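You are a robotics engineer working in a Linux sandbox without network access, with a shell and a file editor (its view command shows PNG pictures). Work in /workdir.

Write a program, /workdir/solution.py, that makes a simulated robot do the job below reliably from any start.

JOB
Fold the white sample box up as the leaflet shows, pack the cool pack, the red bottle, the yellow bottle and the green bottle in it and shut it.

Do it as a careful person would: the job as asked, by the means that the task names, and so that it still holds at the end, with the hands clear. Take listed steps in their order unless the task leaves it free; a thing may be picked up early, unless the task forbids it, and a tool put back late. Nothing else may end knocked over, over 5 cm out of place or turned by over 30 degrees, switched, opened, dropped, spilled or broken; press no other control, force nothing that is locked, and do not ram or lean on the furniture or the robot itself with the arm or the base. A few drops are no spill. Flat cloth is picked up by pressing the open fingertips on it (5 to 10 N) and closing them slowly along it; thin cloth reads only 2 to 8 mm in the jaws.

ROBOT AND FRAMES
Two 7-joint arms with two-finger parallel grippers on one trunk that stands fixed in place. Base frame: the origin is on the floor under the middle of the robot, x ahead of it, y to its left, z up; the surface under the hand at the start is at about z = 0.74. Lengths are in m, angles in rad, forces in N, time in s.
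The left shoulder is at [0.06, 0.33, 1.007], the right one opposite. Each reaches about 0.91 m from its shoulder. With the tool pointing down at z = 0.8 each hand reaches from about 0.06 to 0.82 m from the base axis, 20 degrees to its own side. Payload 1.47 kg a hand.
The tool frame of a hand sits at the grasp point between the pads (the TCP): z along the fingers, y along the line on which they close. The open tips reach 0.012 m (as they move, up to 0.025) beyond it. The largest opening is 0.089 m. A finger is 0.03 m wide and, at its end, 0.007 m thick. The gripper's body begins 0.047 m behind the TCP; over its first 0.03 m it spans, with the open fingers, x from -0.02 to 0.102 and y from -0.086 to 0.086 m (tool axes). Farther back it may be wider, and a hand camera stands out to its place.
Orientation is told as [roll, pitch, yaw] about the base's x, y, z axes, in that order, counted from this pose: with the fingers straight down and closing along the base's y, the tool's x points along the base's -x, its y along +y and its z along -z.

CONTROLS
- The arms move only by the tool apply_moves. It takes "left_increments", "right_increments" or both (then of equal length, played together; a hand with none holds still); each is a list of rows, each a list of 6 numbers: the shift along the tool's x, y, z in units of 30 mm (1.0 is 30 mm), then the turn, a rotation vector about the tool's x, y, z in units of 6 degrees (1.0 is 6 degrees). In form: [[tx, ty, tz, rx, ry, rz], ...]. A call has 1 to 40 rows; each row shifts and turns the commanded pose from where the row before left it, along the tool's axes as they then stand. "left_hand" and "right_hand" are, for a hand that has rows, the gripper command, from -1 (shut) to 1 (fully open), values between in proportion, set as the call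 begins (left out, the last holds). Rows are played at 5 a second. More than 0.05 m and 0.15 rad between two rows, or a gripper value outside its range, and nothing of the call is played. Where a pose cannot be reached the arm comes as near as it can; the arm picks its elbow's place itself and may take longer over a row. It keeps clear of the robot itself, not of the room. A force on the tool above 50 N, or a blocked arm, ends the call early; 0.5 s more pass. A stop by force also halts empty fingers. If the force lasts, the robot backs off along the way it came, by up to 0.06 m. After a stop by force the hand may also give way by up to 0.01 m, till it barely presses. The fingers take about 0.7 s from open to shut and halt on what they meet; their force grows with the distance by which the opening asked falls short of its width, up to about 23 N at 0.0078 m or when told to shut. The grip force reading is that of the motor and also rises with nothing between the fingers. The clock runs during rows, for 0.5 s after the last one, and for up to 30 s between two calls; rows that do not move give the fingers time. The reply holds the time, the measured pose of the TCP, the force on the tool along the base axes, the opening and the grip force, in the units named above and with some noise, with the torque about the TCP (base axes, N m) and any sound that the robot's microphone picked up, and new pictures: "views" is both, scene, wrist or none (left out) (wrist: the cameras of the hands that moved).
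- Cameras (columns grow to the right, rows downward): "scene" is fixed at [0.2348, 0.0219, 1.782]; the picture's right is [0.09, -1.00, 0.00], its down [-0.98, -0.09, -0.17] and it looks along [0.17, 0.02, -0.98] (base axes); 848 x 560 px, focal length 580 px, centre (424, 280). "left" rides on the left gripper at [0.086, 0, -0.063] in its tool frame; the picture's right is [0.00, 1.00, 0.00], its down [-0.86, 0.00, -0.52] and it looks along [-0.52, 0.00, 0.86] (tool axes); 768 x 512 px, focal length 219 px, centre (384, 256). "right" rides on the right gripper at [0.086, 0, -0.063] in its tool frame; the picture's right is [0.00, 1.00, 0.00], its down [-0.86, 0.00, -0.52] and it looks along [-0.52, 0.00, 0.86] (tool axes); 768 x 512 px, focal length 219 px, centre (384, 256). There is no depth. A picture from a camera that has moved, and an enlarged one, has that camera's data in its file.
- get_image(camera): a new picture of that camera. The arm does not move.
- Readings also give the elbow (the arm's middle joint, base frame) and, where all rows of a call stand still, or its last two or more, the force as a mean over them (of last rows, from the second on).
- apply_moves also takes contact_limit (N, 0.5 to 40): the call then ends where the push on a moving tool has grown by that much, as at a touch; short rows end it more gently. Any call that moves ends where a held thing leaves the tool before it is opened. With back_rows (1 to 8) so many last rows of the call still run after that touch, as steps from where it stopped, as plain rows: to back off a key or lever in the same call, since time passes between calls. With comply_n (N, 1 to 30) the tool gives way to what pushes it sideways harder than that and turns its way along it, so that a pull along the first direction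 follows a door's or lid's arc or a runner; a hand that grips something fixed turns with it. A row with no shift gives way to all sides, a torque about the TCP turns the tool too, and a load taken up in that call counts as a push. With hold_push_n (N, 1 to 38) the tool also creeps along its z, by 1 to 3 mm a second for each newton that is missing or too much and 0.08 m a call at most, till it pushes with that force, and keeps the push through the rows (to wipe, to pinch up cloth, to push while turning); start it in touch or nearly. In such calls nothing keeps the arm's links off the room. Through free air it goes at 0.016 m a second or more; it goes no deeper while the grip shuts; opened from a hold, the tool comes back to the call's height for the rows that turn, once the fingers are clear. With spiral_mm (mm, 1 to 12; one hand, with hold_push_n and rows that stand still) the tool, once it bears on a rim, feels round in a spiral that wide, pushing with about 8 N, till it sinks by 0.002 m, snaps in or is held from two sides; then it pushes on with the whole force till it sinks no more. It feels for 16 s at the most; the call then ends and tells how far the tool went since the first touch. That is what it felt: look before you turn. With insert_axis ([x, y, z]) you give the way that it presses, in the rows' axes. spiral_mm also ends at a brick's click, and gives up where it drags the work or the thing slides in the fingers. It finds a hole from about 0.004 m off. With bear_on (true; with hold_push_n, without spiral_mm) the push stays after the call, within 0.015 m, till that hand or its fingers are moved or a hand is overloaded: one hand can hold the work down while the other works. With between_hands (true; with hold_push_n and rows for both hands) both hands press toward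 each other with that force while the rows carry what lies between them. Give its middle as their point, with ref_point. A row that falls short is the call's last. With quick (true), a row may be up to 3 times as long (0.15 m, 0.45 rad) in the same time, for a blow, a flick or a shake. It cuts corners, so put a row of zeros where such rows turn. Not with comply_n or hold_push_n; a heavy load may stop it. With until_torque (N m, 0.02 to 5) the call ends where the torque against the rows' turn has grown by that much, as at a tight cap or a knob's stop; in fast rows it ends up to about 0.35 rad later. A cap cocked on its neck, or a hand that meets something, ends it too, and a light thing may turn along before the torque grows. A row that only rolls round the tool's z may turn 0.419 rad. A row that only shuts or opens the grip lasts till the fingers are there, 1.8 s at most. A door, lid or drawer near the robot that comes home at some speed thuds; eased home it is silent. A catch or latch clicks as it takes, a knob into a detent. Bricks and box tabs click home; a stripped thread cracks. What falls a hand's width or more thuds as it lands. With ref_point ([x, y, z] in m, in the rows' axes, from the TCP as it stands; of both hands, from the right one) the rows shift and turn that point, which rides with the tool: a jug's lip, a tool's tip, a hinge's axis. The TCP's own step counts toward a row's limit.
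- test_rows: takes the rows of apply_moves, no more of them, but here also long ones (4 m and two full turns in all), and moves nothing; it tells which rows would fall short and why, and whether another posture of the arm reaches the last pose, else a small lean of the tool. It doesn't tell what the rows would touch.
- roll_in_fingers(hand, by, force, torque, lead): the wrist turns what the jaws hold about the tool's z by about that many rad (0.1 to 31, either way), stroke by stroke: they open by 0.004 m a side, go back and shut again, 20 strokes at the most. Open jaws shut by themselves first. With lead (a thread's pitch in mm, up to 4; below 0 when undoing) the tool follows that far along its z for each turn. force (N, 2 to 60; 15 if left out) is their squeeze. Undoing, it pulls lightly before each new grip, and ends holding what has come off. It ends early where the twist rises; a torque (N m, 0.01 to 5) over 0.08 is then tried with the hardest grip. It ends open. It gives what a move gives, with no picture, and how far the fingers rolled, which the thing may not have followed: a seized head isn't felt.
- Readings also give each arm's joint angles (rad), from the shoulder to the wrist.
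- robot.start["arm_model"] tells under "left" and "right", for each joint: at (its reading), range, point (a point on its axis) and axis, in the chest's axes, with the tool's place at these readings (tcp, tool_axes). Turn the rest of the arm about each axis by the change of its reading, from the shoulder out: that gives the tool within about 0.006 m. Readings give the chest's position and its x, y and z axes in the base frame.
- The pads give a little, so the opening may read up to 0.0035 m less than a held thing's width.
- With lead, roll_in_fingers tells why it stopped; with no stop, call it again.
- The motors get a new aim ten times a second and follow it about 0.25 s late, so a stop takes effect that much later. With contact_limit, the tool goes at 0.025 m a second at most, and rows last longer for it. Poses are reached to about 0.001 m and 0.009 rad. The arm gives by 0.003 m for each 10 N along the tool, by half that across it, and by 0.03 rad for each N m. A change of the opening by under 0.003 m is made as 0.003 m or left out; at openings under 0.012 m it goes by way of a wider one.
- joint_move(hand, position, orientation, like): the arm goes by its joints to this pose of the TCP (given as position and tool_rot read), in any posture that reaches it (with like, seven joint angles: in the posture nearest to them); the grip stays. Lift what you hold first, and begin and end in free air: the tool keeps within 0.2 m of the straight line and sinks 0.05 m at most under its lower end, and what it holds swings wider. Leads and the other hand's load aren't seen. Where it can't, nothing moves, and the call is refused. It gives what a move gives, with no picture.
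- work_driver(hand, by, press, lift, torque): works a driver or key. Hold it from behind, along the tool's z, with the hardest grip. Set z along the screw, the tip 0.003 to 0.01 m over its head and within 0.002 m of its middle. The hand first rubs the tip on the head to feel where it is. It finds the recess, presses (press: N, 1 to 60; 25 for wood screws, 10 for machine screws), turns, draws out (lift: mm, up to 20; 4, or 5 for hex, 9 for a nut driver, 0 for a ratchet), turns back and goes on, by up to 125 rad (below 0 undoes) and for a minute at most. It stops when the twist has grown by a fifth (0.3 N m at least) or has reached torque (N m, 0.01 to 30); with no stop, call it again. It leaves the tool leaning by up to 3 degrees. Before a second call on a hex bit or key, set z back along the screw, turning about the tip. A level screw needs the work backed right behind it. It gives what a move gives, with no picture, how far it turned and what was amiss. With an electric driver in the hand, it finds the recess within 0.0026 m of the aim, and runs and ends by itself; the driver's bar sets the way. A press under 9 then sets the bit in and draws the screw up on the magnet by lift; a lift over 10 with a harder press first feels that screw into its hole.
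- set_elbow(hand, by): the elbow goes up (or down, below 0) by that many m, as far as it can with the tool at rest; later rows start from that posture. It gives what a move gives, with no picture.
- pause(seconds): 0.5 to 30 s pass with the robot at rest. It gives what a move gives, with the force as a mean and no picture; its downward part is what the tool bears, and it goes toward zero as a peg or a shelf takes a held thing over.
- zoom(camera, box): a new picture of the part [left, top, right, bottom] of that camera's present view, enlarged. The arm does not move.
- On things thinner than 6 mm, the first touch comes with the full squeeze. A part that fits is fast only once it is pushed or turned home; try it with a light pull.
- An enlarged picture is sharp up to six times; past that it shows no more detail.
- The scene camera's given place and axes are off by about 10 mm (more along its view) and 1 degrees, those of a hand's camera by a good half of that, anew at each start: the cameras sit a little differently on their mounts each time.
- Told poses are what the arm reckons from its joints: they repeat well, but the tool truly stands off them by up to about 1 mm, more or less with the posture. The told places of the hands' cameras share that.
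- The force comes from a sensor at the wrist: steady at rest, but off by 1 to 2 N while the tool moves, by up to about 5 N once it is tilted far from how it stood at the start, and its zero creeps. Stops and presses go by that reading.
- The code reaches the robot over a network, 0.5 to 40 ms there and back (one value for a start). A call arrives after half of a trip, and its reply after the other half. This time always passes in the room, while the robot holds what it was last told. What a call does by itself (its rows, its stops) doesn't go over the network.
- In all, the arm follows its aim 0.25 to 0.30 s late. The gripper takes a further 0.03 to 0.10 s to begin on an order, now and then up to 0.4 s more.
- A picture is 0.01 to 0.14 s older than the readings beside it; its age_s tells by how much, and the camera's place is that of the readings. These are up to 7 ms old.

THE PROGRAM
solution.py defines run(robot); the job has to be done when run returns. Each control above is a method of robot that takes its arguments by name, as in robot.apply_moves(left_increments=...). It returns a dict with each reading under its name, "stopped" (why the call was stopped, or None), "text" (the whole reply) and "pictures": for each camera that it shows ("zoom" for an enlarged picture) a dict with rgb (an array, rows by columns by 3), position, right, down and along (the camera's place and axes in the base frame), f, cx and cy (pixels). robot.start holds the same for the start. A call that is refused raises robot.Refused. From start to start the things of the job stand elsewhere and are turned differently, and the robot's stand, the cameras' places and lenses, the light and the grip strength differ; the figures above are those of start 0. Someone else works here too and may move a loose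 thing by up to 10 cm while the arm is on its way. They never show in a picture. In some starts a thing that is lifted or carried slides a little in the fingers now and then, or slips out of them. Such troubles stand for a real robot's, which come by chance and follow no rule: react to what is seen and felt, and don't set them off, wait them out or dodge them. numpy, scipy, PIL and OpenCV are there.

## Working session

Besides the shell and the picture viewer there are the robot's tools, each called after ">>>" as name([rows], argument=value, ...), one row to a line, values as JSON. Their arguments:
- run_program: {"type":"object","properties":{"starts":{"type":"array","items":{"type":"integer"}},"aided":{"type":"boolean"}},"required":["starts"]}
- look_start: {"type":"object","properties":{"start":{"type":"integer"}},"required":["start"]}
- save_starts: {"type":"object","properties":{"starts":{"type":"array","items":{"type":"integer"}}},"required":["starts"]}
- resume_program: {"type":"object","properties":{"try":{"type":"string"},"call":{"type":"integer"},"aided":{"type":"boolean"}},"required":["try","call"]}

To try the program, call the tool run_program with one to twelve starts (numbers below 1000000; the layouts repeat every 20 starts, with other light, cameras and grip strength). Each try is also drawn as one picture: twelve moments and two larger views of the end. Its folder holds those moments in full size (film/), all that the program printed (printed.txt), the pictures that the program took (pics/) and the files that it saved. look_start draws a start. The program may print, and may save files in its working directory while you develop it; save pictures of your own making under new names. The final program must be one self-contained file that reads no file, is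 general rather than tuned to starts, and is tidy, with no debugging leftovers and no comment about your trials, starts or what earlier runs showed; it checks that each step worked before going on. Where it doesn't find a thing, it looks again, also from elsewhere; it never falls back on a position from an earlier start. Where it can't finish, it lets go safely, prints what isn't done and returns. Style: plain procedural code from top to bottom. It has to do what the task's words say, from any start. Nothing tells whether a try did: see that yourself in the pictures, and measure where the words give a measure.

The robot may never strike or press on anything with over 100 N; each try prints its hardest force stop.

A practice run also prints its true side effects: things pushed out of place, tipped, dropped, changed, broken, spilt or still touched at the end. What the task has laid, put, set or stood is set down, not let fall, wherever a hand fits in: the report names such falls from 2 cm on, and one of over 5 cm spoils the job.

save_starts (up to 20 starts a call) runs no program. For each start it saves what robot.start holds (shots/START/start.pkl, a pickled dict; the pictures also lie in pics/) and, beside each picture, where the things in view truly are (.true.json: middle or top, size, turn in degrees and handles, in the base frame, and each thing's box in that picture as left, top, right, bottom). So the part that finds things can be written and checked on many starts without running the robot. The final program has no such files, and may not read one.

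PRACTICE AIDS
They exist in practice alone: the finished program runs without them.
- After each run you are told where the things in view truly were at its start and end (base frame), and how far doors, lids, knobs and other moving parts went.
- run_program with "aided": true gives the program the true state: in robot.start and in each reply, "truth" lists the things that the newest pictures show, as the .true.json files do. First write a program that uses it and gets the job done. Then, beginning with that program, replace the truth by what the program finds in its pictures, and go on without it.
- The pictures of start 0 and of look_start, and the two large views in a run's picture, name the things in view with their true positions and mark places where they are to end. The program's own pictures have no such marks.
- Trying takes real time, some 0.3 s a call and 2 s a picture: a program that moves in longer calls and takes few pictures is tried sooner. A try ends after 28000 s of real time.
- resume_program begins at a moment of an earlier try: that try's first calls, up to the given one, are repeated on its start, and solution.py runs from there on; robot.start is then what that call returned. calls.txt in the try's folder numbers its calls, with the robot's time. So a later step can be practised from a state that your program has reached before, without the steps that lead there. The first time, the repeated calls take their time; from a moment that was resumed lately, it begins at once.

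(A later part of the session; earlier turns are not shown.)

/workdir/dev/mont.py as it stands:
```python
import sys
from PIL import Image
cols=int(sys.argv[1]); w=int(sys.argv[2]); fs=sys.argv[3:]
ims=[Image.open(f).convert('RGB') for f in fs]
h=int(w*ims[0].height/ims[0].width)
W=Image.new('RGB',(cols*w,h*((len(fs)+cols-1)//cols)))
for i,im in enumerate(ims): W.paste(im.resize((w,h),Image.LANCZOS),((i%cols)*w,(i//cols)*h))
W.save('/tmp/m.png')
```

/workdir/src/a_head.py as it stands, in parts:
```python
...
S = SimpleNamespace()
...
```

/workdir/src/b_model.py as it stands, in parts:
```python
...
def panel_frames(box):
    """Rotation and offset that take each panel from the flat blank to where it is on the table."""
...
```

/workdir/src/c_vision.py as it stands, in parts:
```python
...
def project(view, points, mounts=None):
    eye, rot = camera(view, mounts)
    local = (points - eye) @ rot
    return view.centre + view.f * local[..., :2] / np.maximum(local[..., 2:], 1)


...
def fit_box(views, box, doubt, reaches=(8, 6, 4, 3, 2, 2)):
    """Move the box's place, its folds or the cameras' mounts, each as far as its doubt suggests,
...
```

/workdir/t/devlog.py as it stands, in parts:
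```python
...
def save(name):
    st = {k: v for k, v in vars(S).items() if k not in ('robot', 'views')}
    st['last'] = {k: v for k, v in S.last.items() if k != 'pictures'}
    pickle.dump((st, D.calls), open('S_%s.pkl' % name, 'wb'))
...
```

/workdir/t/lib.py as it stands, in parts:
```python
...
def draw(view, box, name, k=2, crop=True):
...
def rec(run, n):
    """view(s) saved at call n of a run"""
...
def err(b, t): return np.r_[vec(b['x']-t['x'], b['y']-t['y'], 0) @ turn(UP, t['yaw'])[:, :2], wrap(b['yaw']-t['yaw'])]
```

```bash
cd /workdir; for f in e10 e11 e12; do echo "#### $f"; tail -n 60 dev/$f.py | cut -c1-260; done
```

```text
#### e10
def AA(*n):
    return [G.T['box '+k]['now'] if 'box '+k in G.T and G.T['box '+k]['n'] >= G.calls-1 else None for k in n]
FR = ('front wall', 'wall top', 'inner wall', 'left side', 'right side')
BK = ('back wall', 'lid', 'left lid wing', 'right lid wing', 'lid flap', 'left back ear', 'right back ear')
def see(w, tag, F0=0, names=BK, cam=None):
    pic('scene'); pic(cam or w); b = G.T['box']
    print(tag, tipnow(w).round(1), (F(w)-F0).round(1), F(other(w)).round(0), 'g %.1f' % (1000*G.last[w+'_finger_gap']), AA(*names), (1000*G.Rb.T @ (np.array(b['centre'])-G.c)).round(0), b['yaw'], b['tilt'], G.calls)
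def RF(h): return frame(-UP, EX*(1 if h == 'right' else -1))
def FP(h, z=9, p=0, g=0.009):
    x = 50 if h == 'right' else -50; piv = V(0, -70.5, 0); Q = rx(p)
    return BP(piv + Q @ (V(x, -65.6, z)-piv), Q @ RF(h), gap=g)
def take(h):
    mv(h, FP(h, 70), **{h[0]+'g': gcmd(0.035)}); down(h, FP(h)); grip(h, 0, hold=2)
def leave(h):
    grip(h, 0.03, hold=1); mv(h, FP(h, 75))
def backear(s, w):
    RW = frame(-UP, EY); o = V(96.5*s, 65.8, 7); t = 1
    def at(a, gap=0, r=34):
        c, sn = cs(a); d = c*t*EY - sn*s*EX; m = -sn*t*EY - c*s*EX
        return o + r*d - m*(1.5+gap+reach(RW, m))
    mv(w, BP(at(0, 27)+UP*60, RW), **{w[0]+'g': -1}); down(w, BP(at(0, 27), RW)); F0 = F(w)
    mv(w, [BP(at(b), RW) for b in np.arange(0, 171, 10)], step=0.012, hold=2); see(w, 'ear', F0)
    mv(w, [BP(at(b), RW) for b in np.arange(170, 69, -20)] + [BP(at(70)+UP*70, RW)]); see(w, 'free', F0)
def lidup():
    w = 'left'; RT = frame([0.643, 0, -0.766], EY)
    mv(w, BP([-155, 190, 70], RT)); down(w, BP([-150, 190, 8], RT)); F0 = F(w)
    mv('right', FP('right', p=11), turn=0.05, step=0.006, hold=2); see(w, 'pitch', F0); print(G.T.get('box left lid wing'))
    mv(w, BP([-117, 190, 8], RT), step=0.008, hold=2); see(w, 'under', F0)
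    def at(a, x=-117):
        c, s = cs(a); return BP([x, 69+121*c+16*s, 121*s-22*c*c], RT)
    go(left=[at(a) for a in (15, 18, 21, 24)], right=[FP('right', p=p) for p in (8, 5, 2, 0)], step=0.006, hold=2); see(w, 'a24', F0)
    mv('right', shift('right', -comp('right') @ UP*5))
    for aa in ((30, 40, 50), (60, 70, 80), (90, 97, 102)):
        mv(w, [at(a, -117+20*max(0, a-45)/55) for a in aa], step=0.012, hold=2); see(w, 'a%d' % aa[-1], F0)
    mv(w, [at(a, -105) for a in (90, 75, 60, 45)] + [at(42, -150)], step=0.02); mv(w, shift(w, V(0, -40, 100))); see(w, 'free', F0)
def run(robot):
    init(robot, 6); look(); setbox()
    w = 'right'; RS = frame(-UP, EY)
    mv('left', shift('left', V(-40, 0, 20)))
    mv(w, BP([30, -65.6, 80], RF(w))); down(w, BP([30, -65.6, 50], RF(w))); F0 = F(w)
    r = mv(w, BP(V(30, -65.6, 46.2)-comp(w) @ UP*22, RF(w)), step=0.003, hold=2); see(w, 'seat', F0, FR)
    mv(w, BP([30, -65.6, 48], RF(w)), step=0.005); mv(w, BP([110, 0, 100], RF(w))); see(w, 'free', F0, FR); setbox()
    take('left')
    G.c = V(0.43, 0.22, 0.74); G.Rb = rz(-92)
    go(left=FP('left', 10), right=BP([140, 90, 100], RS), step=0.012, turn=0.06); mv('left', FP('left'), hold=2); see('left', 'moved'); setbox()
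    backear(1, 'right')
    go(right=BP([110, -30, 110], RF('right'))); leave('left'); mv('left', BP([-140, 30, 100], RS), lg=-1); take('right')
    backear(-1, 'left'); print('CALL', G.calls)
    lidup()
#### e11
def AA(*n):
    return [G.T['box '+k]['now'] if 'box '+k in G.T and G.T['box '+k]['n'] >= G.calls-1 else None for k in n]
FR = ('front wall', 'wall top', 'inner wall', 'left side', 'right side')
BK = ('back wall', 'lid', 'left lid wing', 'right lid wing', 'lid flap', 'left back ear', 'right back ear')
def see(w, tag, F0=0, names=BK, cam=None):
    pic('scene'); pic(cam or w); b = G.T['box']
    print(tag, tipnow(w).round(1), (F(w)-F0).round(1), F(other(w)).round(0), 'g %.1f' % (1000*G.last[w+'_finger_gap']), AA(*names), (1000*G.Rb.T @ (np.array(b['centre'])-G.c)).round(0), b['yaw'], b['tilt'], G.calls)
def RF(h): return frame(-UP, EX*(1 if h == 'right' else -1))
def FP(h, z=9, p=0, g=0.009):
    x = 50 if h == 'right' else -50; piv = V(0, -70.5, 0); Q = rx(p)
    return BP(piv + Q @ (V(x, -65.6, z)-piv), Q @ RF(h), gap=g)
def take(h):
    mv(h, FP(h, 70), **{h[0]+'g': gcmd(0.035)}); down(h, FP(h)); grip(h, 0, hold=2)
def leave(h):
    grip(h, 0.03, hold=1); mv(h, FP(h, 75))
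def backear(s, w):
    RW = frame(-UP, EY); o = V(96.5*s, 65.8, 7); t = 1
    def at(a, gap=0, r=34):
        c, sn = cs(a); d = c*t*EY - sn*s*EX; m = -sn*t*EY - c*s*EX
        return o + r*d - m*(1.5+gap+reach(RW, m))
    mv(w, BP(at(0, 27)+UP*60, RW), **{w[0]+'g': -1}); down(w, BP(at(0, 27), RW)); F0 = F(w)
    mv(w, [BP(at(b), RW) for b in np.arange(0, 171, 10)], step=0.012, hold=2); see(w, 'ear', F0)
    mv(w, [BP(at(b), RW) for b in np.arange(170, 69, -20)] + [BP(at(70)+UP*70, RW)]); see(w, 'free', F0)

def WP(s, th, x=113, z=130, y=69.0, gap=0.003, back=0, tilt=15):
    R = frame([-s*cs(tilt)[1], 0, -cs(tilt)[0]], -s*EX); o = V(92*s, 69, 0); Q = rz(-s*th)
    return BP(o + Q @ (V(s*x, y, z)-o-back*R[:, 2]), Q @ R, gap=gap)
def LP(th, back=0):
    R = frame([0.766, 0, -0.643], -UP); o = V(0, 69, 172.8); Q = rx(th)
    return BP(o + Q @ (V(-60, 0, 19)-back*R[:, 2]), Q @ R, gap=0.003)
def lidup():
    w = 'left'; g = 0.0888
    def at(a, x):
        c, s = cs(a); return WP(-1, 0, x, max(11.5, 140*s-9.6-(138.5-x)*1.19), 69+140*c-44.4, g, tilt=40)
    mv(w, WP(-1, 0, 160, 80, 164.6, g, tilt=40), lg=1); down(w, WP(-1, 0, 155, 12, 164.6, g, tilt=40)); F0 = F(w)
    mv('right', FP('right', p=11), turn=0.05, step=0.006, hold=2); see(w, 'pitch', F0)
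    mv(w, at(0, 125), step=0.008, hold=2); see(w, 'under', F0)
    go(left=[at(a, 125) for a in (15, 18, 21, 24)], right=[FP('right', p=p) for p in (8, 5, 2, 0)], step=0.006, hold=2); see(w, 'a24', F0)
    mv('right', shift('right', -comp('right') @ UP*5))
    mv(w, [at(35, 124), at(48, 121), at(60, 119), WP(-1, 0)], step=0.012, turn=0.07, hold=2); see(w, 'up', F0)
    grip(w, 0, hold=3); see(w, 'shut', F0)
def twist(h, P, top, rest):
    F0 = F(h)
    mv(h, [P(a) for a in np.linspace(0, top, 12)[1:]], turn=0.1, hold=2); see(h, 'top', F0); print(G.last[h+'_moment'], G.last[h+'_joint angles'])
    mv(h, [P(a) for a in np.linspace(top, rest, 5)[1:]], hold=2); see(h, 'rest', F0)
def run(robot):
    init(robot, 6); look(); setbox()
    G.c = V(0.43, 0.22, 0.74); G.Rb = rz(-92); print(tipnow('right'))
    G.c = G.c + G.Rb @ (tipnow('right')-V(50, -65.6, 0))*[0.001, 0.001, 0]
    lidup()
    w = 'right'; leave(w); see(w, 'left holds'); print('CALL', G.calls)
    mv(w, [BP([150, -30, 190], frame(-UP, EY)), WP(1, 0, back=70)], rg=gcmd(0.05)); down(w, WP(1, 0)); see(w, 'at wing'); grip(w, 0, hold=2); print('CALL', G.calls)
    twist(w, lambda a: WP(1, a), 105, 50)
    w = 'left'; twist(w, lambda a: WP(-1, a), 105, 50); print('CALL', G.calls)
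    grip(w, 0.04, hold=1); mv(w, [WP(-1, 50, back=90), LP(0, 80)]); down(w, LP(0)); see(w, 'at flap'); grip(w, 0, hold=2)
    twist(w, LP, 108, 55); grip(w, 0.03, hold=1); mv(w, LP(55, 80)); see(w, 'flap')
    w = 'right'; grip(w, 0.06, hold=2); see(w, 'open')
    mv(w, WP(1, 50, back=80)); see(w, 'free')
#### e12
def AA(*n):
    return [G.T['box '+k]['now'] if 'box '+k in G.T and G.T['box '+k]['n'] >= G.calls-1 else None for k in n]
FR = ('front wall', 'wall top', 'inner wall', 'left side', 'right side')
BK = ('back wall', 'lid', 'left lid wing', 'right lid wing', 'lid flap', 'left back ear', 'right back ear')
def see(w, tag, F0=0, names=BK, cam=None):
    pic('scene'); pic(cam or w); b = G.T['box']
    print(tag, tipnow(w).round(1), (F(w)-F0).round(1), F(other(w)).round(0), 'g %.1f' % (1000*G.last[w+'_finger_gap']), AA(*names), (1000*G.Rb.T @ (np.array(b['centre'])-G.c)).round(0), b['yaw'], b['tilt'], G.calls)
def RF(h): return frame(-UP, EX*(1 if h == 'right' else -1))
def FP(h, z=9, p=0, g=0.009):
    x = 50 if h == 'right' else -50; piv = V(0, -70.5, 0); Q = rx(p)
    return BP(piv + Q @ (V(x, -65.6, z)-piv), Q @ RF(h), gap=g)
def take(h):
    mv(h, FP(h, 70), **{h[0]+'g': gcmd(0.035)}); down(h, FP(h)); grip(h, 0, hold=2)
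def leave(h):
    grip(h, 0.03, hold=1); mv(h, FP(h, 75))
def backear(s, w):
    RW = frame(-UP, EY); o = V(96.5*s, 65.8, 7); t = 1
    def at(a, gap=0, r=34):
        c, sn = cs(a); d = c*t*EY - sn*s*EX; m = -sn*t*EY - c*s*EX
        return o + r*d - m*(1.5+gap+reach(RW, m))
    mv(w, BP(at(0, 27)+UP*60, RW), **{w[0]+'g': -1}); down(w, BP(at(0, 27), RW)); F0 = F(w)
    mv(w, [BP(at(b), RW) for b in np.arange(0, 171, 10)], step=0.012, hold=2); see(w, 'ear', F0)
    mv(w, [BP(at(b), RW) for b in np.arange(170, 69, -20)] + [BP(at(70)+UP*70, RW)]); see(w, 'free', F0)

def WP(s, th, x=113, z=130, y=69.0, gap=0.003, back=0, tilt=15):
    R = frame([-s*cs(tilt)[1], 0, -cs(tilt)[0]], -s*EX); o = V(92*s, 69, 0); Q = rz(-s*th)
    return BP(o + Q @ (V(s*x, y, z)-o-back*R[:, 2]), Q @ R, gap=gap)
def LP(th, back=0):
    R = frame([0.766, 0, -0.643], -UP); o = V(0, 69, 172.8); Q = rx(th)
    return BP(o + Q @ (V(-60, 0, 19)-back*R[:, 2]), Q @ R, gap=0.003)
def lidup():
    w = 'left'; g = 0.0888
    def at(a, x):
        c, s = cs(a); return WP(-1, 0, x, max(11.5, 140*s-9.6-(138.5-x)*1.19), 69+140*c-44.4, g, tilt=40)
    mv(w, WP(-1, 0, 160, 80, 164.6, g, tilt=40), lg=1); down(w, WP(-1, 0, 155, 12, 164.6, g, tilt=40)); F0 = F(w)
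    mv('right', FP('right', p=11), turn=0.05, step=0.006, hold=2); see(w, 'pitch', F0)
    mv(w, at(0, 125), step=0.008, hold=2); see(w, 'under', F0)
    go(left=[at(a, 125) for a in (15, 18, 21, 24)], right=[FP('right', p=p) for p in (8, 5, 2, 0)], step=0.006, hold=2); see(w, 'a24', F0)
    mv('right', shift('right', -comp('right') @ UP*5))
    mv(w, [at(35, 124), at(48, 121), at(60, 119), WP(-1, 0)], step=0.012, turn=0.07, hold=2); see(w, 'up', F0)
    grip(w, 0, hold=3); see(w, 'shut', F0)
def twist(h, P, top, rest):
    F0 = F(h)
    mv(h, [P(a) for a in np.linspace(0, top, 12)[1:]], turn=0.1, hold=2); see(h, 'top', F0); print(G.last[h+'_moment'], G.last[h+'_joint angles'])
    mv(h, [P(a) for a in np.linspace(top, rest, 5)[1:]], hold=2); see(h, 'rest', F0)

def run(robot):
    init(robot, 6); look(); G.Rb = rz(-92); G.c = V(0.43, 0.22, 0.74) + G.Rb @ V(-0.001, -0.007, 0)
    w = 'left'; mv(w, BP([-140, -60, 150], frame(-UP, V(-1, 0.3, 0)))); take(w); see(w, 'taken')
    w = 'right'; c = G.c.copy(); G.c = V(0.43, 0.22, 0.74)
    grip(w, 0.05, hold=2); see(w, 'open')
    mv(w, WP(1, 50, back=90), step=0.015); see(w, 'free'); G.c = c; print('CALL', G.calls)
    for k in ('cool pack', 'red bottle', 'yellow bottle', 'green bottle', 'box inside'): print(G.T.get(k))
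    mv(w, BP([250, 0, 200], frame(-UP, EY)))
    Rw = frame(V(0.45, 0, -0.89), V(1, 0, 0))
    t = G.T['red bottle']; X = np.array(t['centre'])
    mv(w, (X+V(-0.03, 0, 0.12), frame(-UP, V(1, 0, 0))))
    p = pic(w); u = proj(p, X); zoom(w, [u[0]-120, u[1]-80, u[0]+120, u[1]+80])
    for k in ('cool pack', 'red bottle'):
        t = G.T[k]; X = np.array(t['centre']); print(t)
```

```bash
cd /workdir; echo "#### e13"; sed -n '/^def run/,$p' dev/e13.py | cut -c1-260; diff dev/e13.py dev/e12.py | head -5; echo "#### e14"; sed -n '44,$p' dev/e14.py | cut -c1-260;  echo "#### e15"; sed -n '44,$p' dev/e15.py | cut -c1-260; echo "#### e16"; sed -n '/^def run/,$p' dev/e16.py | cut -c1-260; echo "#### e17"; sed -n '/^def run/,$p' dev/e17.py | cut -c1-260
```

```text
#### e13
def run(robot):
    init(robot, 6); look(); G.Rb = rz(-92); G.c = V(0.43, 0.22, 0.74) + G.Rb @ V(-0.001, -0.007, 0)
    leave('left'); mv('left', BP([-230, 0, 130], frame(-UP, V(-1, 1, 0))))
    pack('cool pack', -52, 0.048, EY, 0.065)
    for k, x in (('red bottle', -7), ('yellow bottle', 28), ('green bottle', 63)): pack(k, x, 0.083, -EX, 0.0888)
47,55d46
< def pack(name, x, width, cam, g):
<     w = 'right'; t = G.T[name]; X = np.array(t['centre']); d = rz(t['yaw']) @ EY
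<     az = unit((X-V(0.06, -0.33, 0))*[1, 1, 0]); d = d*np.sign(d @ az); R = frame(-UP, d)
<     def P(z): return (V(X[0], X[1], 0.748+z+tipz(width)), R)
#### e14
    mv(h, [P(a) for a in np.linspace(0, top, 12)[1:]], turn=0.1, hold=2); see(h, 'top', F0); print(G.last[h+'_moment'], G.last[h+'_joint angles'])
    mv(h, [P(a) for a in np.linspace(top, rest, 5)[1:]], hold=2); see(h, 'rest', F0)

LID = ('back wall', 'lid', 'left lid wing', 'right lid wing', 'lid flap')
def lidpt(b, l, s, n, x):
    return V(x, 69+43*cs(b)[0]+s*cs(b+l)[0]-n*cs(b+l)[1], 1.5+43*cs(b)[1]+s*cs(b+l)[1]+n*cs(b+l)[0])
def CP(s, b, l, th, r=23, out=0, along=95):
    R = ry(25*s) @ frame(-UP, V(0.5*s, 0.866, 0)); c, sn = cs(th)
    return BP(lidpt(b, l, along, r*sn-1.5*c, s*(92+r*c+1.5*sn+out)), R, off=(-15, 7*np.sign(R[:, 1] @ V(-s, 0, 0))))
def both(P, **kw): return go(left=[CP(-1, *p) for p in P], right=[CP(1, *p) for p in P], **kw)
def see2(tag, F0=(0, 0)):
    pic('scene'); a = AA(*LID); pic('left'); b = AA(*LID); pic('right'); c = AA(*LID); t = G.T['box']
    print(tag, (F('left')-F0[0]).round(1), (F('right')-F0[1]).round(1), AA(*LID), [x if x is not None else y for x, y in zip(b, a)], (1000*G.Rb.T @ (np.array(t['centre'])-G.c)).round(0), t['yaw'], t['tilt'], G.calls)
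def run(robot):
    init(robot, 6); look(); G.Rb = rz(-92); G.c = V(0.43, 0.22, 0.74) + G.Rb @ V(-0.001, -0.007, 0)
    go(left=BP([-170, 60, 170], CP(-1, 0, 0, 0)[1]*0+G.Rb.T @ CP(-1, 0, 0, 0)[1]), right=BP([170, 60, 170], G.Rb.T @ CP(1, 0, 0, 0)[1]), lg=-1, rg=-1)
    both([(45, 0, 50, 23, 35), (24, 0, 50, 23, 30)], hold=2); F0 = F('left'), F('right')
    both([(24, 0, 50), (35, 0, 50), (48, 2, 50), (60, 4, 52)], step=0.012, hold=2); see2('b60', F0)
    both([(67, 5, 62), (74, 6, 74), (80, 7, 86), (85, 8, 99)], step=0.008, hold=2); see2('b85', F0)
    both([(90, l, 99) for l in (12, 20, 28, 36)], step=0.008, hold=2); see2('l36', F0)
    both([(90, l, 99) for l in (44, 52, 58)], step=0.008, hold=2); see2('l58', F0)
    both([(90, l, 99) for l in (65, 72)], step=0.008, hold=2); see2('l72', F0); print('CALL', G.calls)
    both([(90, 72, 99, 23, 25)], step=0.008, hold=5); see2('free', F0)
#### e15
    mv(h, [P(a) for a in np.linspace(0, top, 12)[1:]], turn=0.1, hold=2); see(h, 'top', F0); print(G.last[h+'_moment'], G.last[h+'_joint angles'])
    mv(h, [P(a) for a in np.linspace(top, rest, 5)[1:]], hold=2); see(h, 'rest', F0)

LID = ('back wall', 'lid', 'left lid wing', 'right lid wing', 'lid flap')
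def lidpt(b, l, s, n, x):
    return V(x, 69+43*cs(b)[0]+s*cs(b+l)[0]-n*cs(b+l)[1], 1.5+43*cs(b)[1]+s*cs(b+l)[1]+n*cs(b+l)[0])

GS = 0.032
def CP(s, b, l, th, phi=35, out=0, along=100):
    R = ry(35*s) @ frame(-UP, V(cs(phi)[1]*s, cs(phi)[0], 0)); k = np.sign(R[:, 1] @ EY); u = R[:, 1]*k
    N = lidpt(b, l, 0, 1, 0) - lidpt(b, l, 0, 0, 0); c, sn = cs(th)
    n = -max(N @ (u*1000*GS), N @ (u*1000*GS+30*R[:, 0])) - 1.5 if phi == 35 else 17
    x = 92 + (n*c+1.5)/sn + 7*max(0, cs(phi-th)[1]) - 2.6 + out
    return BP(lidpt(b, l, along, n, s*x), R, off=(-15, -k*500*GS), gap=GS)
def both(P, **kw): return go(left=[CP(-1, *p) for p in P], right=[CP(1, *p) for p in P], **kw)
def see2(tag, F0=(0, 0)):
    pic('scene'); a = AA(*LID); pic('left'); b = AA(*LID); pic('right'); c = AA(*LID); t = G.T['box']
    print(tag, (F('left')-F0[0]).round(1), (F('right')-F0[1]).round(1), [x if x is not None else y if y is not None else z for x, y, z in zip(c, b, a)], (1000*G.Rb.T @ (np.array(t['centre'])-G.c)).round(0), t['yaw'], t['tilt'], G.calls)
def KP(e, dy=0, up=0, x=0):
    g = 0.08; R = rx(-e-7) @ frame(-UP, -EX); k = np.sign(R[:, 1] @ EY); c, sn = cs(e)
    return BP([x, 70.5+dy, 44.5+(1.5-1.5*sn-80*cs(7)[1])/c+up], R, off=(0, k*500*g), gap=g)
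def TP(y, z): return BP([0, y-15, z], frame(-UP, -EY))
def run(robot):
    init(robot, 6); look(); G.Rb = rz(-92); G.c = V(0.43, 0.22, 0.74) + G.Rb @ V(-0.001, -0.007, 0)
    go(left=BP([-170, 60, 170], G.Rb.T @ CP(-1, 0, 0, 50, 70)[1]), right=BP([170, 60, 170], G.Rb.T @ CP(1, 0, 0, 50, 70)[1]), lg=gcmd(GS), rg=gcmd(GS))
    both([(45, 0, 50, 90, 35), (24, 0, 50, 90, 30)], hold=2); F0 = F('left'), F('right')
    both([(24, 0, 50, 90), (35, 0, 50, 90), (48, 2, 50, 90), (60, 4, 52, 90), (72, 5, 54, 90), (83, 7, 56, 90)], step=0.012, hold=2); see2('b83', F0)
    both([(84, 7, 65, 78), (85, 7, 75, 64), (86, 8, 86, 50), (87, 8, 97, 35)], step=0.008, turn=0.08, hold=2); see2('b87', F0)
    both([(90, l, 97) for l in (12, 20, 28, 36)], step=0.008, hold=2); see2('l36', F0)
    both([(90, l, 97) for l in (44, 52, 58)], step=0.008, hold=2); see2('l58', F0)
    both([(90, l, 97) for l in (64, 69)], step=0.008, hold=2); see2('l69', F0); print('CALL', G.calls)
    both([(90, 69, 97, 35, 5)], step=0.004, hold=2); see2('loose', F0)
    w = 'left'; mv(w, [shift(w, V(-10, 0, 40)), KP(21, 10, 40)]); mv(w, KP(21, 10, 12), lg=gcmd(0.08), hold=2); FL = F(w); down(w, KP(21, 10)); see2('back', (FL, F0[1]))
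    mv(w, KP(21, -4), step=0.004, hold=2); see2('back', (FL, F0[1]))
    G.c = G.c + G.Rb @ V(0, -0.004, 0)
    w = 'right'; mv(w, [shift(w, V(15, 0, 40))]); see2('alone', (FL, F0[1])); print('CALL', G.calls, G.c, G.last['right_joint angles'])
#### e16
def run(robot):
    init(robot, 6); look(); G.Rb = rz(-92); G.c = V(0.417, 0.2214, 0.74); w = 'right'; k = V(0, 3.5, 0)
    mv(w, [BP([120, -90, 110], frame(-UP, V(-1, 0.3, 0))), TQ(V(0, -95, 100))], rg=-1); down(w, TQ(V(0, -92, 72))); F0 = (F('left')*0, F(w)); see2('front', F0)
    mv(w, [TQ(V(0, -78, 72))] + [TQ(flappt(22, th, 22)+k) for th in (80, 92, 105)], step=0.004, hold=2); see2('tuck', F0); print(tipnow(w))
    for ee in ((20, 18), (16, 14), (13, 11.5)):
        go(left=[KP(e, 0.5, -2.5) for e in ee], right=[TQ(flappt(e, 105, 21)+k) for e in ee], step=0.004, hold=2); see2('e%d' % ee[-1], F0)
    mv(w, [TQ(V(0, -70, 52)), TQ(V(0, -80, 85))], step=0.01); see2('off', F0); print('CALL', G.calls)
    mv('left', [shift('left', V(0, 4, 12)), shift('left', V(0, 25, 50)), shift('left', V(-180, 25, 80))]); see2('left off', F0)
    mv(w, [TP(-28, 90)]); F0 = (0, F(w))
    try: mv(w, TP(-28, 35), contact_limit=14, hold=2)
    except RuntimeError: pass
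    see2('press', F0); print(tipnow(w))
    mv(w, TP(-28, 100), step=0.01); see2('free', F0)
    robot.pause(seconds=20); see2('later', F0)
#### e17
def run(robot):
    init(robot, 6); look(); G.Rb = rz(-92); G.c = V(0.416, 0.2214, 0.74); w = 'right'; F0 = (0, F(w))
    mv('left', [shift('left', V(0, 25, 50)), shift('left', V(-200, 25, 80))]); see2('left off', F0)
    mv(w, [TP(-28, 90)]); F0 = (0, F(w))
    for z in (62, 54, 35):
        try: mv(w, TP(-28, z), contact_limit=14, hold=2)
        except RuntimeError: pass
        see2('press', F0); print(tipnow(w))
    mv(w, TP(-28, 100), step=0.01); see2('free', F0)
    robot.pause(seconds=20); see2('later', F0)
    mv(w, BP([150, -60, 130], ry(25) @ frame(-UP, -EX))); see2('later', F0)
```

```bash
cd /workdir; ls runs | tail -60 | tr '\n' ' '; ls runs/053_start6; cat runs/053_start6/printed.txt; nproc
```

```text
004_start6 005_start8 006_start8 007_start13 008_start13 009_start13 010_start13 011_start13 012_start13 013_start13 014_start2 015_start2 016_start6 017_start6 018_start6 019_start6 020_start6 021_start6 022_start6 023_start6 024_start6 025_start6 026_start6 027_start6 028_start6 029_start6 030_start6 031_start6 032_start6 033_start6 034_start6 035_start6 036_start6 037_start6 038_start6 039_start6 040_start6 041_start6 042_start6 043_start11 043_start12 043_start18 043_start3 043_start4 043_start7 044_start7 045_start0 045_start11 045_start12 045_start14 045_start18 045_start4 046_start6 047_start6 048_start6 049_start6 050_start6 051_start6 052_start6 053_start6 S_front.pkl
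calls.txt
film
film.png
pics
printed.txt
solution.py
trace.txt
v131.pkl
v133.pkl
v134.pkl
v136.pkl
v137.pkl
v139.pkl
v140.pkl
v142.pkl
v143.pkl
v145.pkl
v146.pkl
v148.pkl
v149.pkl
v151.pkl
v152.pkl
v154.pkl
v155.pkl
v157.pkl
v158.pkl
v160.pkl
v161.pkl
v163.pkl
v164.pkl
v166.pkl
v167.pkl
v169.pkl
v170.pkl
v172.pkl
v173.pkl
v176.pkl
v178.pkl
v179.pkl
v181.pkl
v182.pkl
v185.pkl
v186.pkl
v189.pkl
v190.pkl
v196.pkl
v197.pkl
v199.pkl
v200.pkl
off R[  21.6 -160.2   49.7] F[ 0.1  0.7 -0.4] [ 0.7 -0.6] front 43 top 1 inner 1 ls 90 rs 73 lfe 88 rfe 87
open R[  75.9 -172.6   40.2] F[ 0.2  0.4 -0.2] [ 0.9 -1.5] front 42 top 1 inner 1 ls 90 rs 73 lfe 88 rfe 87
90 R[ 81.2 -86.   51.2] F[-0.3 -1.1 -0.1] [ 1.4 -1.1] front 88 top 4 inner 4 ls 90 rs 73 lfe 89 rfe 89
40 R[ 82.4 -59.9  52.2] F[ 0.6 -4.5  0.3] [1.3 3.1] front 92 top 21 inner 12 ls 89 rs 73 lfe 114 rfe 96
70 R[ 64.  -20.1  46.3] F[ 1.4 -0.7  2.6] [-0.4  0.6] front 91 top 58 inner 11 ls 90 rs 84 lfe 98 rfe 97
-22 55 R[ 62.4 -20.9  43.2] F[1.2 1.9 3.5] [ 0.1 -1.6] front 90 top 68 inner 12 ls 90 rs 85 lfe 90 rfe 97
-25 50 R[ 61.3 -24.6  40.6] F[1.1 2.  3.2] [ 0.2 -2.2] front 85 top 78 inner 12 ls 90 rs 86 lfe 89 rfe 92
-26 46 R[ 60.3 -24.8  39. ] F[0.6 1.7 3. ] [ 0.2 -2.2] front 85 top 82 inner 12 ls 90 rs 87 lfe 89 rfe 92
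in 15 R[ 60.  -22.2  35.6] F[0.1 1.5 4. ] [ 0.2 -2.2] front 88 top 89 inner 12 ls 90 rs 89 lfe 90 rfe 95
in 30 R[ 58.9 -22.9  31.7] F[-0.6  2.   4.7] [ 0.2 -2.2] front 90 top 97 inner 13 ls 90 rs 91 lfe 90 rfe 94
in 42 R[ 96.4 -25.1  24.4] F[-2.6  2.9  4.1] [ 1.  -3.5] front 90 top 98 inner 30 ls 90 rs 91 lfe 90 rfe 92
in 57 R[ 97.3 -29.8  17.8] F[-1.4  3.   4.2] [ 1.  -3.7] front 90 top 98 inner 43 ls 90 rs 91 lfe 90 rfe 92
clamp R[ 97.4 -29.4   6.8] F[-2.7  5.1  0.1] [ 1.9 -6.5] front 88 top 94 inner 43 ls 90 rs 90 lfe 89 rfe 89
3.6
let go R[ 98.8 -32.    6.4] F[0.4 0.5 1.9] [  2.7 -12.3] front 88 top 94 inner 43 ls 90 rs 90 lfe 89 rfe 89
above L[-50.7 -66.6  69. ] F[ 0.1 -0.1  0.3] R[ 99.  -32.1   6.3] F[0.3 0.1 2.6] [  2.7 -12.3] front 88 top 94 inner 43 ls 90 rs 90 rfe 89
over L[-50.5 -66.4  15.1] F[ 0.  -0.1  0.2] R[ 99.  -32.1   6.2] F[0.1 0.1 2.3] [  2.9 -12.5] front 88 top 95 inner 43 ls 90 rs 90 rfe 89
shut L[-50.9 -70.1   6.2] F[ 0.3 -4.7  0.2] R[100.  -28.9   7.2] F[-0.2  5.   0.6] [ 4.5 -6.1] front 90 top 71 inner 109 ls 88 rs 90 rfe 90
9.6
free L[-90.3 -66.1 118.8] F[-0.   0.1  0.5] R[ 98.7 -32.2   6.2] F[ 0.1 -0.6  2.2] [  2.5 -12.7] front 90 top 78 inner 101 ls 88 rs 90 rfe 90
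free L[-90.1 -66.2 118.5] F[0.1 0.1 0.5] R[ 99.1 -32.7  74.4] F[ 0.6  0.1 -0.2] [  1.9 -12.5] front 90 top 78 inner 101 ls 88 rs 90 rfe 90
   [194] HEARD click, click
seated L[-90.2 -66.1 118.5] F[ 0.2 -0.1  0.5] R[ 31.6 -65.9  59. ] F[ 0.   0.9 -0.3] [  2.2 -14.9] front 89 top 82 inner 97 ls 89 rs 89 rfe 90
2
[200] t303 front box 429 205 -55.9 seen 0.82 err [-0.4  2.4] 0.3 front 91/89 top 86/82 inner 86/97 ls 88/89 lfe 91/? lbe -5/-6 rs 89/89 rfe 90/?
2
```

```bash
cd /workdir; sed -n '47,56p' dev/e13.py | cut -c1-260; grep -n "def TQ\|def flappt" -A2 dev/e16.py dev/e17.py | cut -c1-260; sed -n 150,156p dev/ops.py | cut -c1-240; cat runs/053_start6/trace.txt | tail -28 | cut -c1-200
```

```text
def pack(name, x, width, cam, g):
    w = 'right'; t = G.T[name]; X = np.array(t['centre']); d = rz(t['yaw']) @ EY
    az = unit((X-V(0.06, -0.33, 0))*[1, 1, 0]); d = d*np.sign(d @ az); R = frame(-UP, d)
    def P(z): return (V(X[0], X[1], 0.748+z+tipz(width)), R)
    mv(w, P(0.05), rg=gcmd(g), hold=2); pic(w); F0 = F(w); down(w, P(0.005)); pic(w)
    grip(w, 0, hold=2); mv(w, P(0.058), step=0.02, hold=4); print(name, 'gap', G.last['right_finger_gap'], 'F', (F(w)-F0).round(2), G.last['right_grasp_force'], G.last['right_joint angles'])
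    RB = frame(-UP, cam)
    mv(w, BP([x, 2, 66], RB, gap=width), hold=2); pic(w); down(w, BP([x, 2, 8.3], RB, gap=width)); print('   down', F(w).round(2))
    grip(w, width+0.0058, hold=2); mv(w, BP([x, 2, 70], RB, gap=width), step=0.015); see(w, 'put'); t = G.T[name]; print('  ', (1000*G.Rb.T @ (t['centre']-G.c)).round(0), t['yaw'], t['tilt'])
def run(robot):
dev/e16.py:67:def TQ(p): return BP(p, rx(15) @ frame(-UP, -EY), off=(-15, 0))
dev/e16.py:68:def flappt(e, th, r): return lidpt(90, 90-e, 128.3+r*cs(th)[0]+1.5*cs(th)[1], r*cs(th)[1]-1.5*cs(th)[0], 0)
dev/e16.py-69-def run(robot):
dev/e16.py-70-    init(robot, 6); look(); G.Rb = rz(-92); G.c = V(0.417, 0.2214, 0.74); w = 'right'; k = V(0, 3.5, 0)
--
dev/e17.py:67:def TQ(p): return BP(p, rx(15) @ frame(-UP, -EY), off=(-15, 0))
dev/e17.py:68:def flappt(e, th, r): return lidpt(90, 90-e, 128.3+r*cs(th)[0]+1.5*cs(th)[1], r*cs(th)[1]-1.5*cs(th)[0], 0)
dev/e17.py-69-
dev/e17.py-70-def run(robot):
    m0 = G.c+G.Rb @ M; y0 = G.yaw; m1 = V(*c1, 0.74)+rz(yaw1) @ M; n = 3; k0 = 0
    for k1 in np.linspace(0, 1, n+1)[1:]:
        W = []; d = comp(h) @ UP*force
        for k in np.linspace(k0, k1, 5)[1:]:
            G.Rb = rz(y0+k*(yaw1-y0)); G.c = m0 + k*(m1-m0) - G.Rb @ M; W.append(BP(t-d, R, gap=g))
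        mv(h, W, step=0.012, turn=0.07, hold=2); k0 = k1; print('  ', (tipnow(h)-t).round(1), F(h).round(1))
    rise(h, 60); look('dragged')
173 peek:1182<lock_front:1214 right true [  2.7 -12.3] 0.0 front 88 top 94 inner 43 ls 90 lfe 89 lbe -6 rs 90 rfe 89
174 lock_front:1216 | L3 tip[-107.4    7.9   63.2] F[ 0.2 -0.   0. ] g30.0
175 lock_front:1217 | L15 tip[-50.7 -66.6  69. ] F[ 0.1 -0.1  0.3] g70.0
176 peek:1182<lock_front:1217 left true [  2.7 -12.3] 0.0 front 88 top 94 inner 43 ls 90 lbe -6 rs 90 rfe 89
177 lower:517<lock_front:1218 | L5 tip[-50.5 -66.4  15.1] F[ 0.  -0.1  0.2] g70.0
178 peek:1182<lock_front:1218 scene true [  2.8 -12.6] 0.0 front 88 top 95 inner 43 ls 90 lbe -6 rs 90 rfe 89
179 peek:1182<lock_front:1218 right true [  2.9 -12.5] 0.1 front 88 top 95 inner 43 ls 90 lbe -6 rs 90 rfe 89
180 lock_front:1219 | L6 tip[-50.9 -70.1   6.2] F[ 0.3 -4.7  0.2] g9.6 | R0 tip[100.  -28.9   7.2] F[-0.2  5.   0.6] g3.2
181 peek:1182<lock_front:1219 scene true [ 4.5 -6.1] -2.1 front 90 top 71 inner 109 ls 88 lbe -6 rs 90 rfe 90
182 peek:1182<lock_front:1219 right true [ 4.5 -6.1] -2.1 front 90 top 71 inner 109 ls 88 lbe -6 rs 90 rfe 90
183 lock_front:1220 | L4 tip[-50.2 -73.2   5.3] F[ 0.1 -0.   0.3] g30.4
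184 lock_front:1221 | L5 tip[-90.3 -66.1 118.8] F[-0.   0.1  0.5] g30.4
185 peek:1182<lock_front:1221 scene true [  2.5 -12.7] -0.2 front 90 top 78 inner 101 ls 88 lbe -6 rs 90 rfe 90
186 peek:1182<lock_front:1221 right true [  2.5 -12.7] -0.2 front 90 top 78 inner 101 ls 88 lbe -6 rs 90 rfe 90
187 lock_front:1222 | R4 tip[ 98.7 -32.1   4.7] F[0.1 0.4 0. ] g20.0
188 lock_front:1222 | R3 tip[ 99.1 -32.7  74.4] F[ 0.6  0.1 -0.2] g20.0
189 peek:1182<lock_front:1222 scene true [  1.9 -12.5] -0.2 front 90 top 78 inner 101 ls 88 lbe -6 rs 90 rfe 90
190 peek:1182<lock_front:1222 right true [  1.9 -12.5] -0.2 front 90 top 78 inner 101 ls 88 lbe -6 rs 90 rfe 90
191 lock_front:1223 | R1 tip[ 98.7 -33.1  75.6] F[ 0.2  0.4 -0.4] g0.0
192 travel:562<seat_front:1075<lock_front:1223 | R15 tip[ 32.5 -66.3  74.2] F[ 0.3  0.3 -0.2] g0.0
193 lower:517<seat_front:1076<lock_front:1223 | R4 tip[ 32.  -65.7  51.4] F[ 0.2  0.6 -0.3] g0.0
194 seat_front:1077<lock_front:1223 | R10 tip[ 33.5 -68.6  39.1] F[ 0.7 -0.7 13.7] g0.0
195 seat_front:1078<lock_front:1223 | R6 tip[ 31.6 -65.9  59. ] F[ 0.   0.9 -0.3] g0.0
196 peek:1182<lock_front:1223 scene true [  2.2 -14.9] -0.2 front 89 top 82 inner 97 ls 89 lbe -6 rs 89 rfe 90
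197 peek:1182<lock_front:1223 right true [  2.2 -14.9] -0.2 front 89 top 82 inner 97 ls 89 lbe -6 rs 89 rfe 90
198 travel:562<overview:692<lock_front:1225 | L15 tip[-115.8   29.7  168.8] F[-0.1 -0.2  0.4] g30.4 | R15 tip[117.1  29.6 169.7] F[0.3 0.6 0.1] g0.0
199 track:678<overview:693<lock_front:1225 left true [  2.2 -14.9] -0.2 front 89 top 82 inner 97 ls 89 lbe -6 rs 89 rfe 90
200 track:678<overview:693<lock_front:1225 right true [  2.2 -14.9] -0.2 front 89 top 82 inner 97 ls 89 lbe -6 rs 89
```

View /workdir/runs/053_start6/film.png

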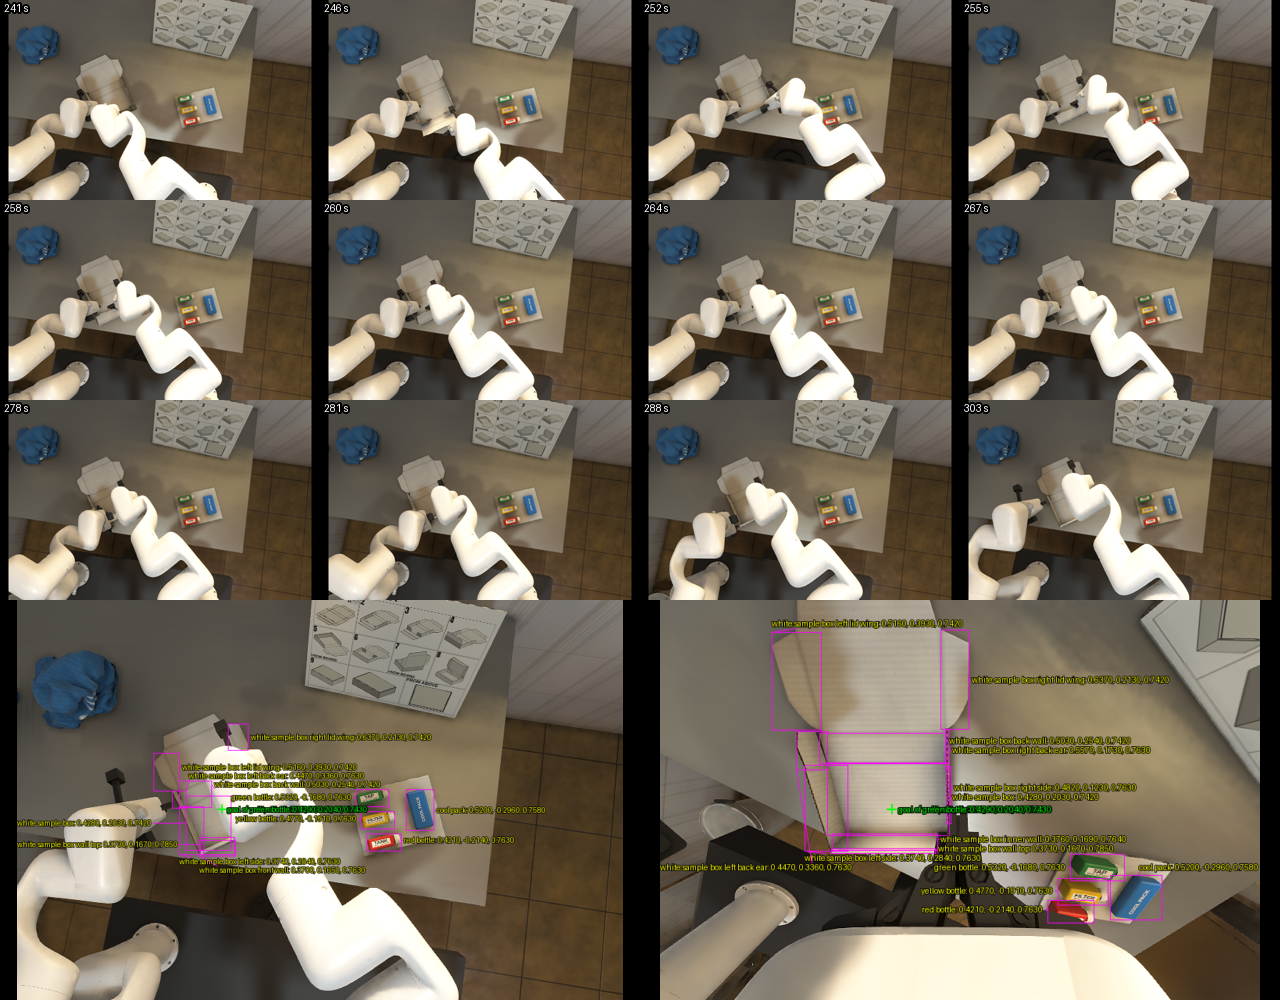

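```bash
cd /workdir; cat > /tmp/a.py <<'E'
exec(open('/workdir/t/lib.py').read())
run='/workdir/runs/053_start6'
v=rec(run,199)[0]; S.mounts=v.d['mounts']; S.mount_doubt=2
V=[rec(run,n)[0] for n in (199,200)]
t={**V[0].true, **V[1].true}; print(t)
box=dict(t); box.update({'left front ear':90,'right front ear':90})
f=fit_box(V,box,dict(x=4,y=4,yaw=2)); print(err(f,t), f['seen'], f['merit'])
for k,v in enumerate(V): draw(v,box,'/tmp/s%d.png'%k,k=5)
import os; os.system('python3 /workdir/dev/mont.py 2 900 /tmp/s0.png /tmp/s1.png')
E
python3 /tmp/a.py
```

```text
{'x': np.float64(427.6), 'y': np.float64(203.2), 'yaw': np.float64(-56.15149337043339), 'front': 89.4, 'top': 81.5, 'inner': 97.4, 'back': 0.0, 'left side': 88.7, 'left back ear': -5.9, 'right side': 88.7, 'right front ear': 89.5, 'right back ear': -0.8, 'right wing': 1.0, 'left wing': 0.8}
[-0.75  0.02  0.08] 0.9427048 338.70538
```

View /tmp/m.png

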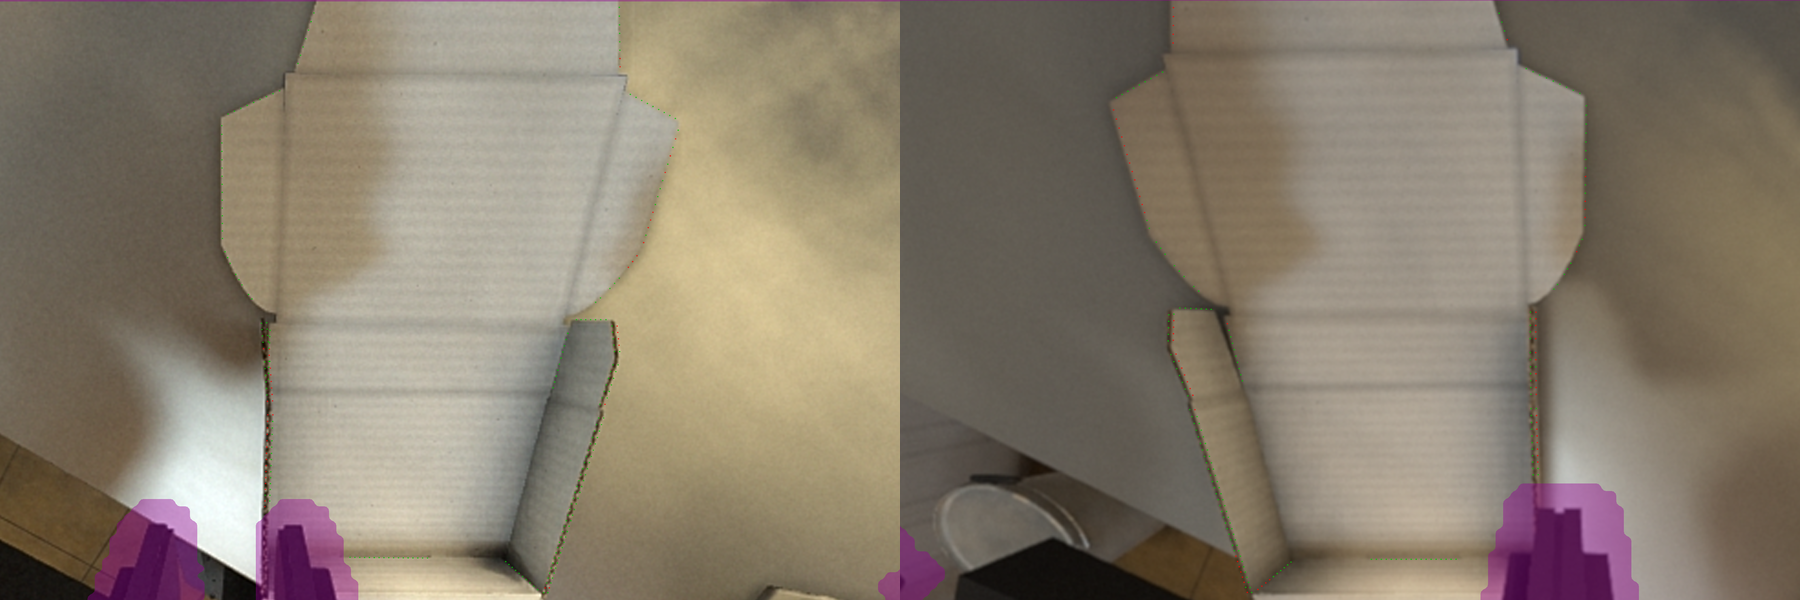

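```bash
cd /workdir; cat > /tmp/a.py <<'E'
exec(open('/workdir/t/lib.py').read())
run='/workdir/runs/053_start6'
v=rec(run,199)[0]; S.mounts=v.d['mounts']; S.mount_doubt=2
V=[rec(run,n)[0] for n in (199,200,197,176)]
for k,v in enumerate(V):
    box={**V[0].true, **V[1].true} if k<3 else {**V[0].true,**v.true}
    fr=panel_frames(box); K=8
    im=cv2.resize(v.rgb,None,fx=K,fy=K,interpolation=cv2.INTER_CUBIC); P=[]
    for nm,y in (('front',-112.2),('top',-112.2),('top',-119),('inner',-119)):
        R,o=fr[nm]; pts=np.array([(x,y,0) for x in range(-90,91,15)])@R.T+o; px=project(v,pts); P.append(px)
        for p in px: cv2.circle(im,tuple(int(a) for a in p*K),2,(255,0,0) if nm=='top' else (0,0,255),-1)
    P=np.concatenate(P); c=P.mean(0)*K; r=max(np.ptp(P,axis=0))*K/2+100
    Image.fromarray(im).crop((c[0]-r,c[1]-r/1.8,c[0]+r,c[1]+r/1.8)).save('/tmp/s%d.png'%k)
import os; os.system('python3 /workdir/dev/mont.py 2 800 /tmp/s0.png /tmp/s1.png /tmp/s2.png /tmp/s3.png')
E
python3 /tmp/a.py
```

```text
(no output)
```

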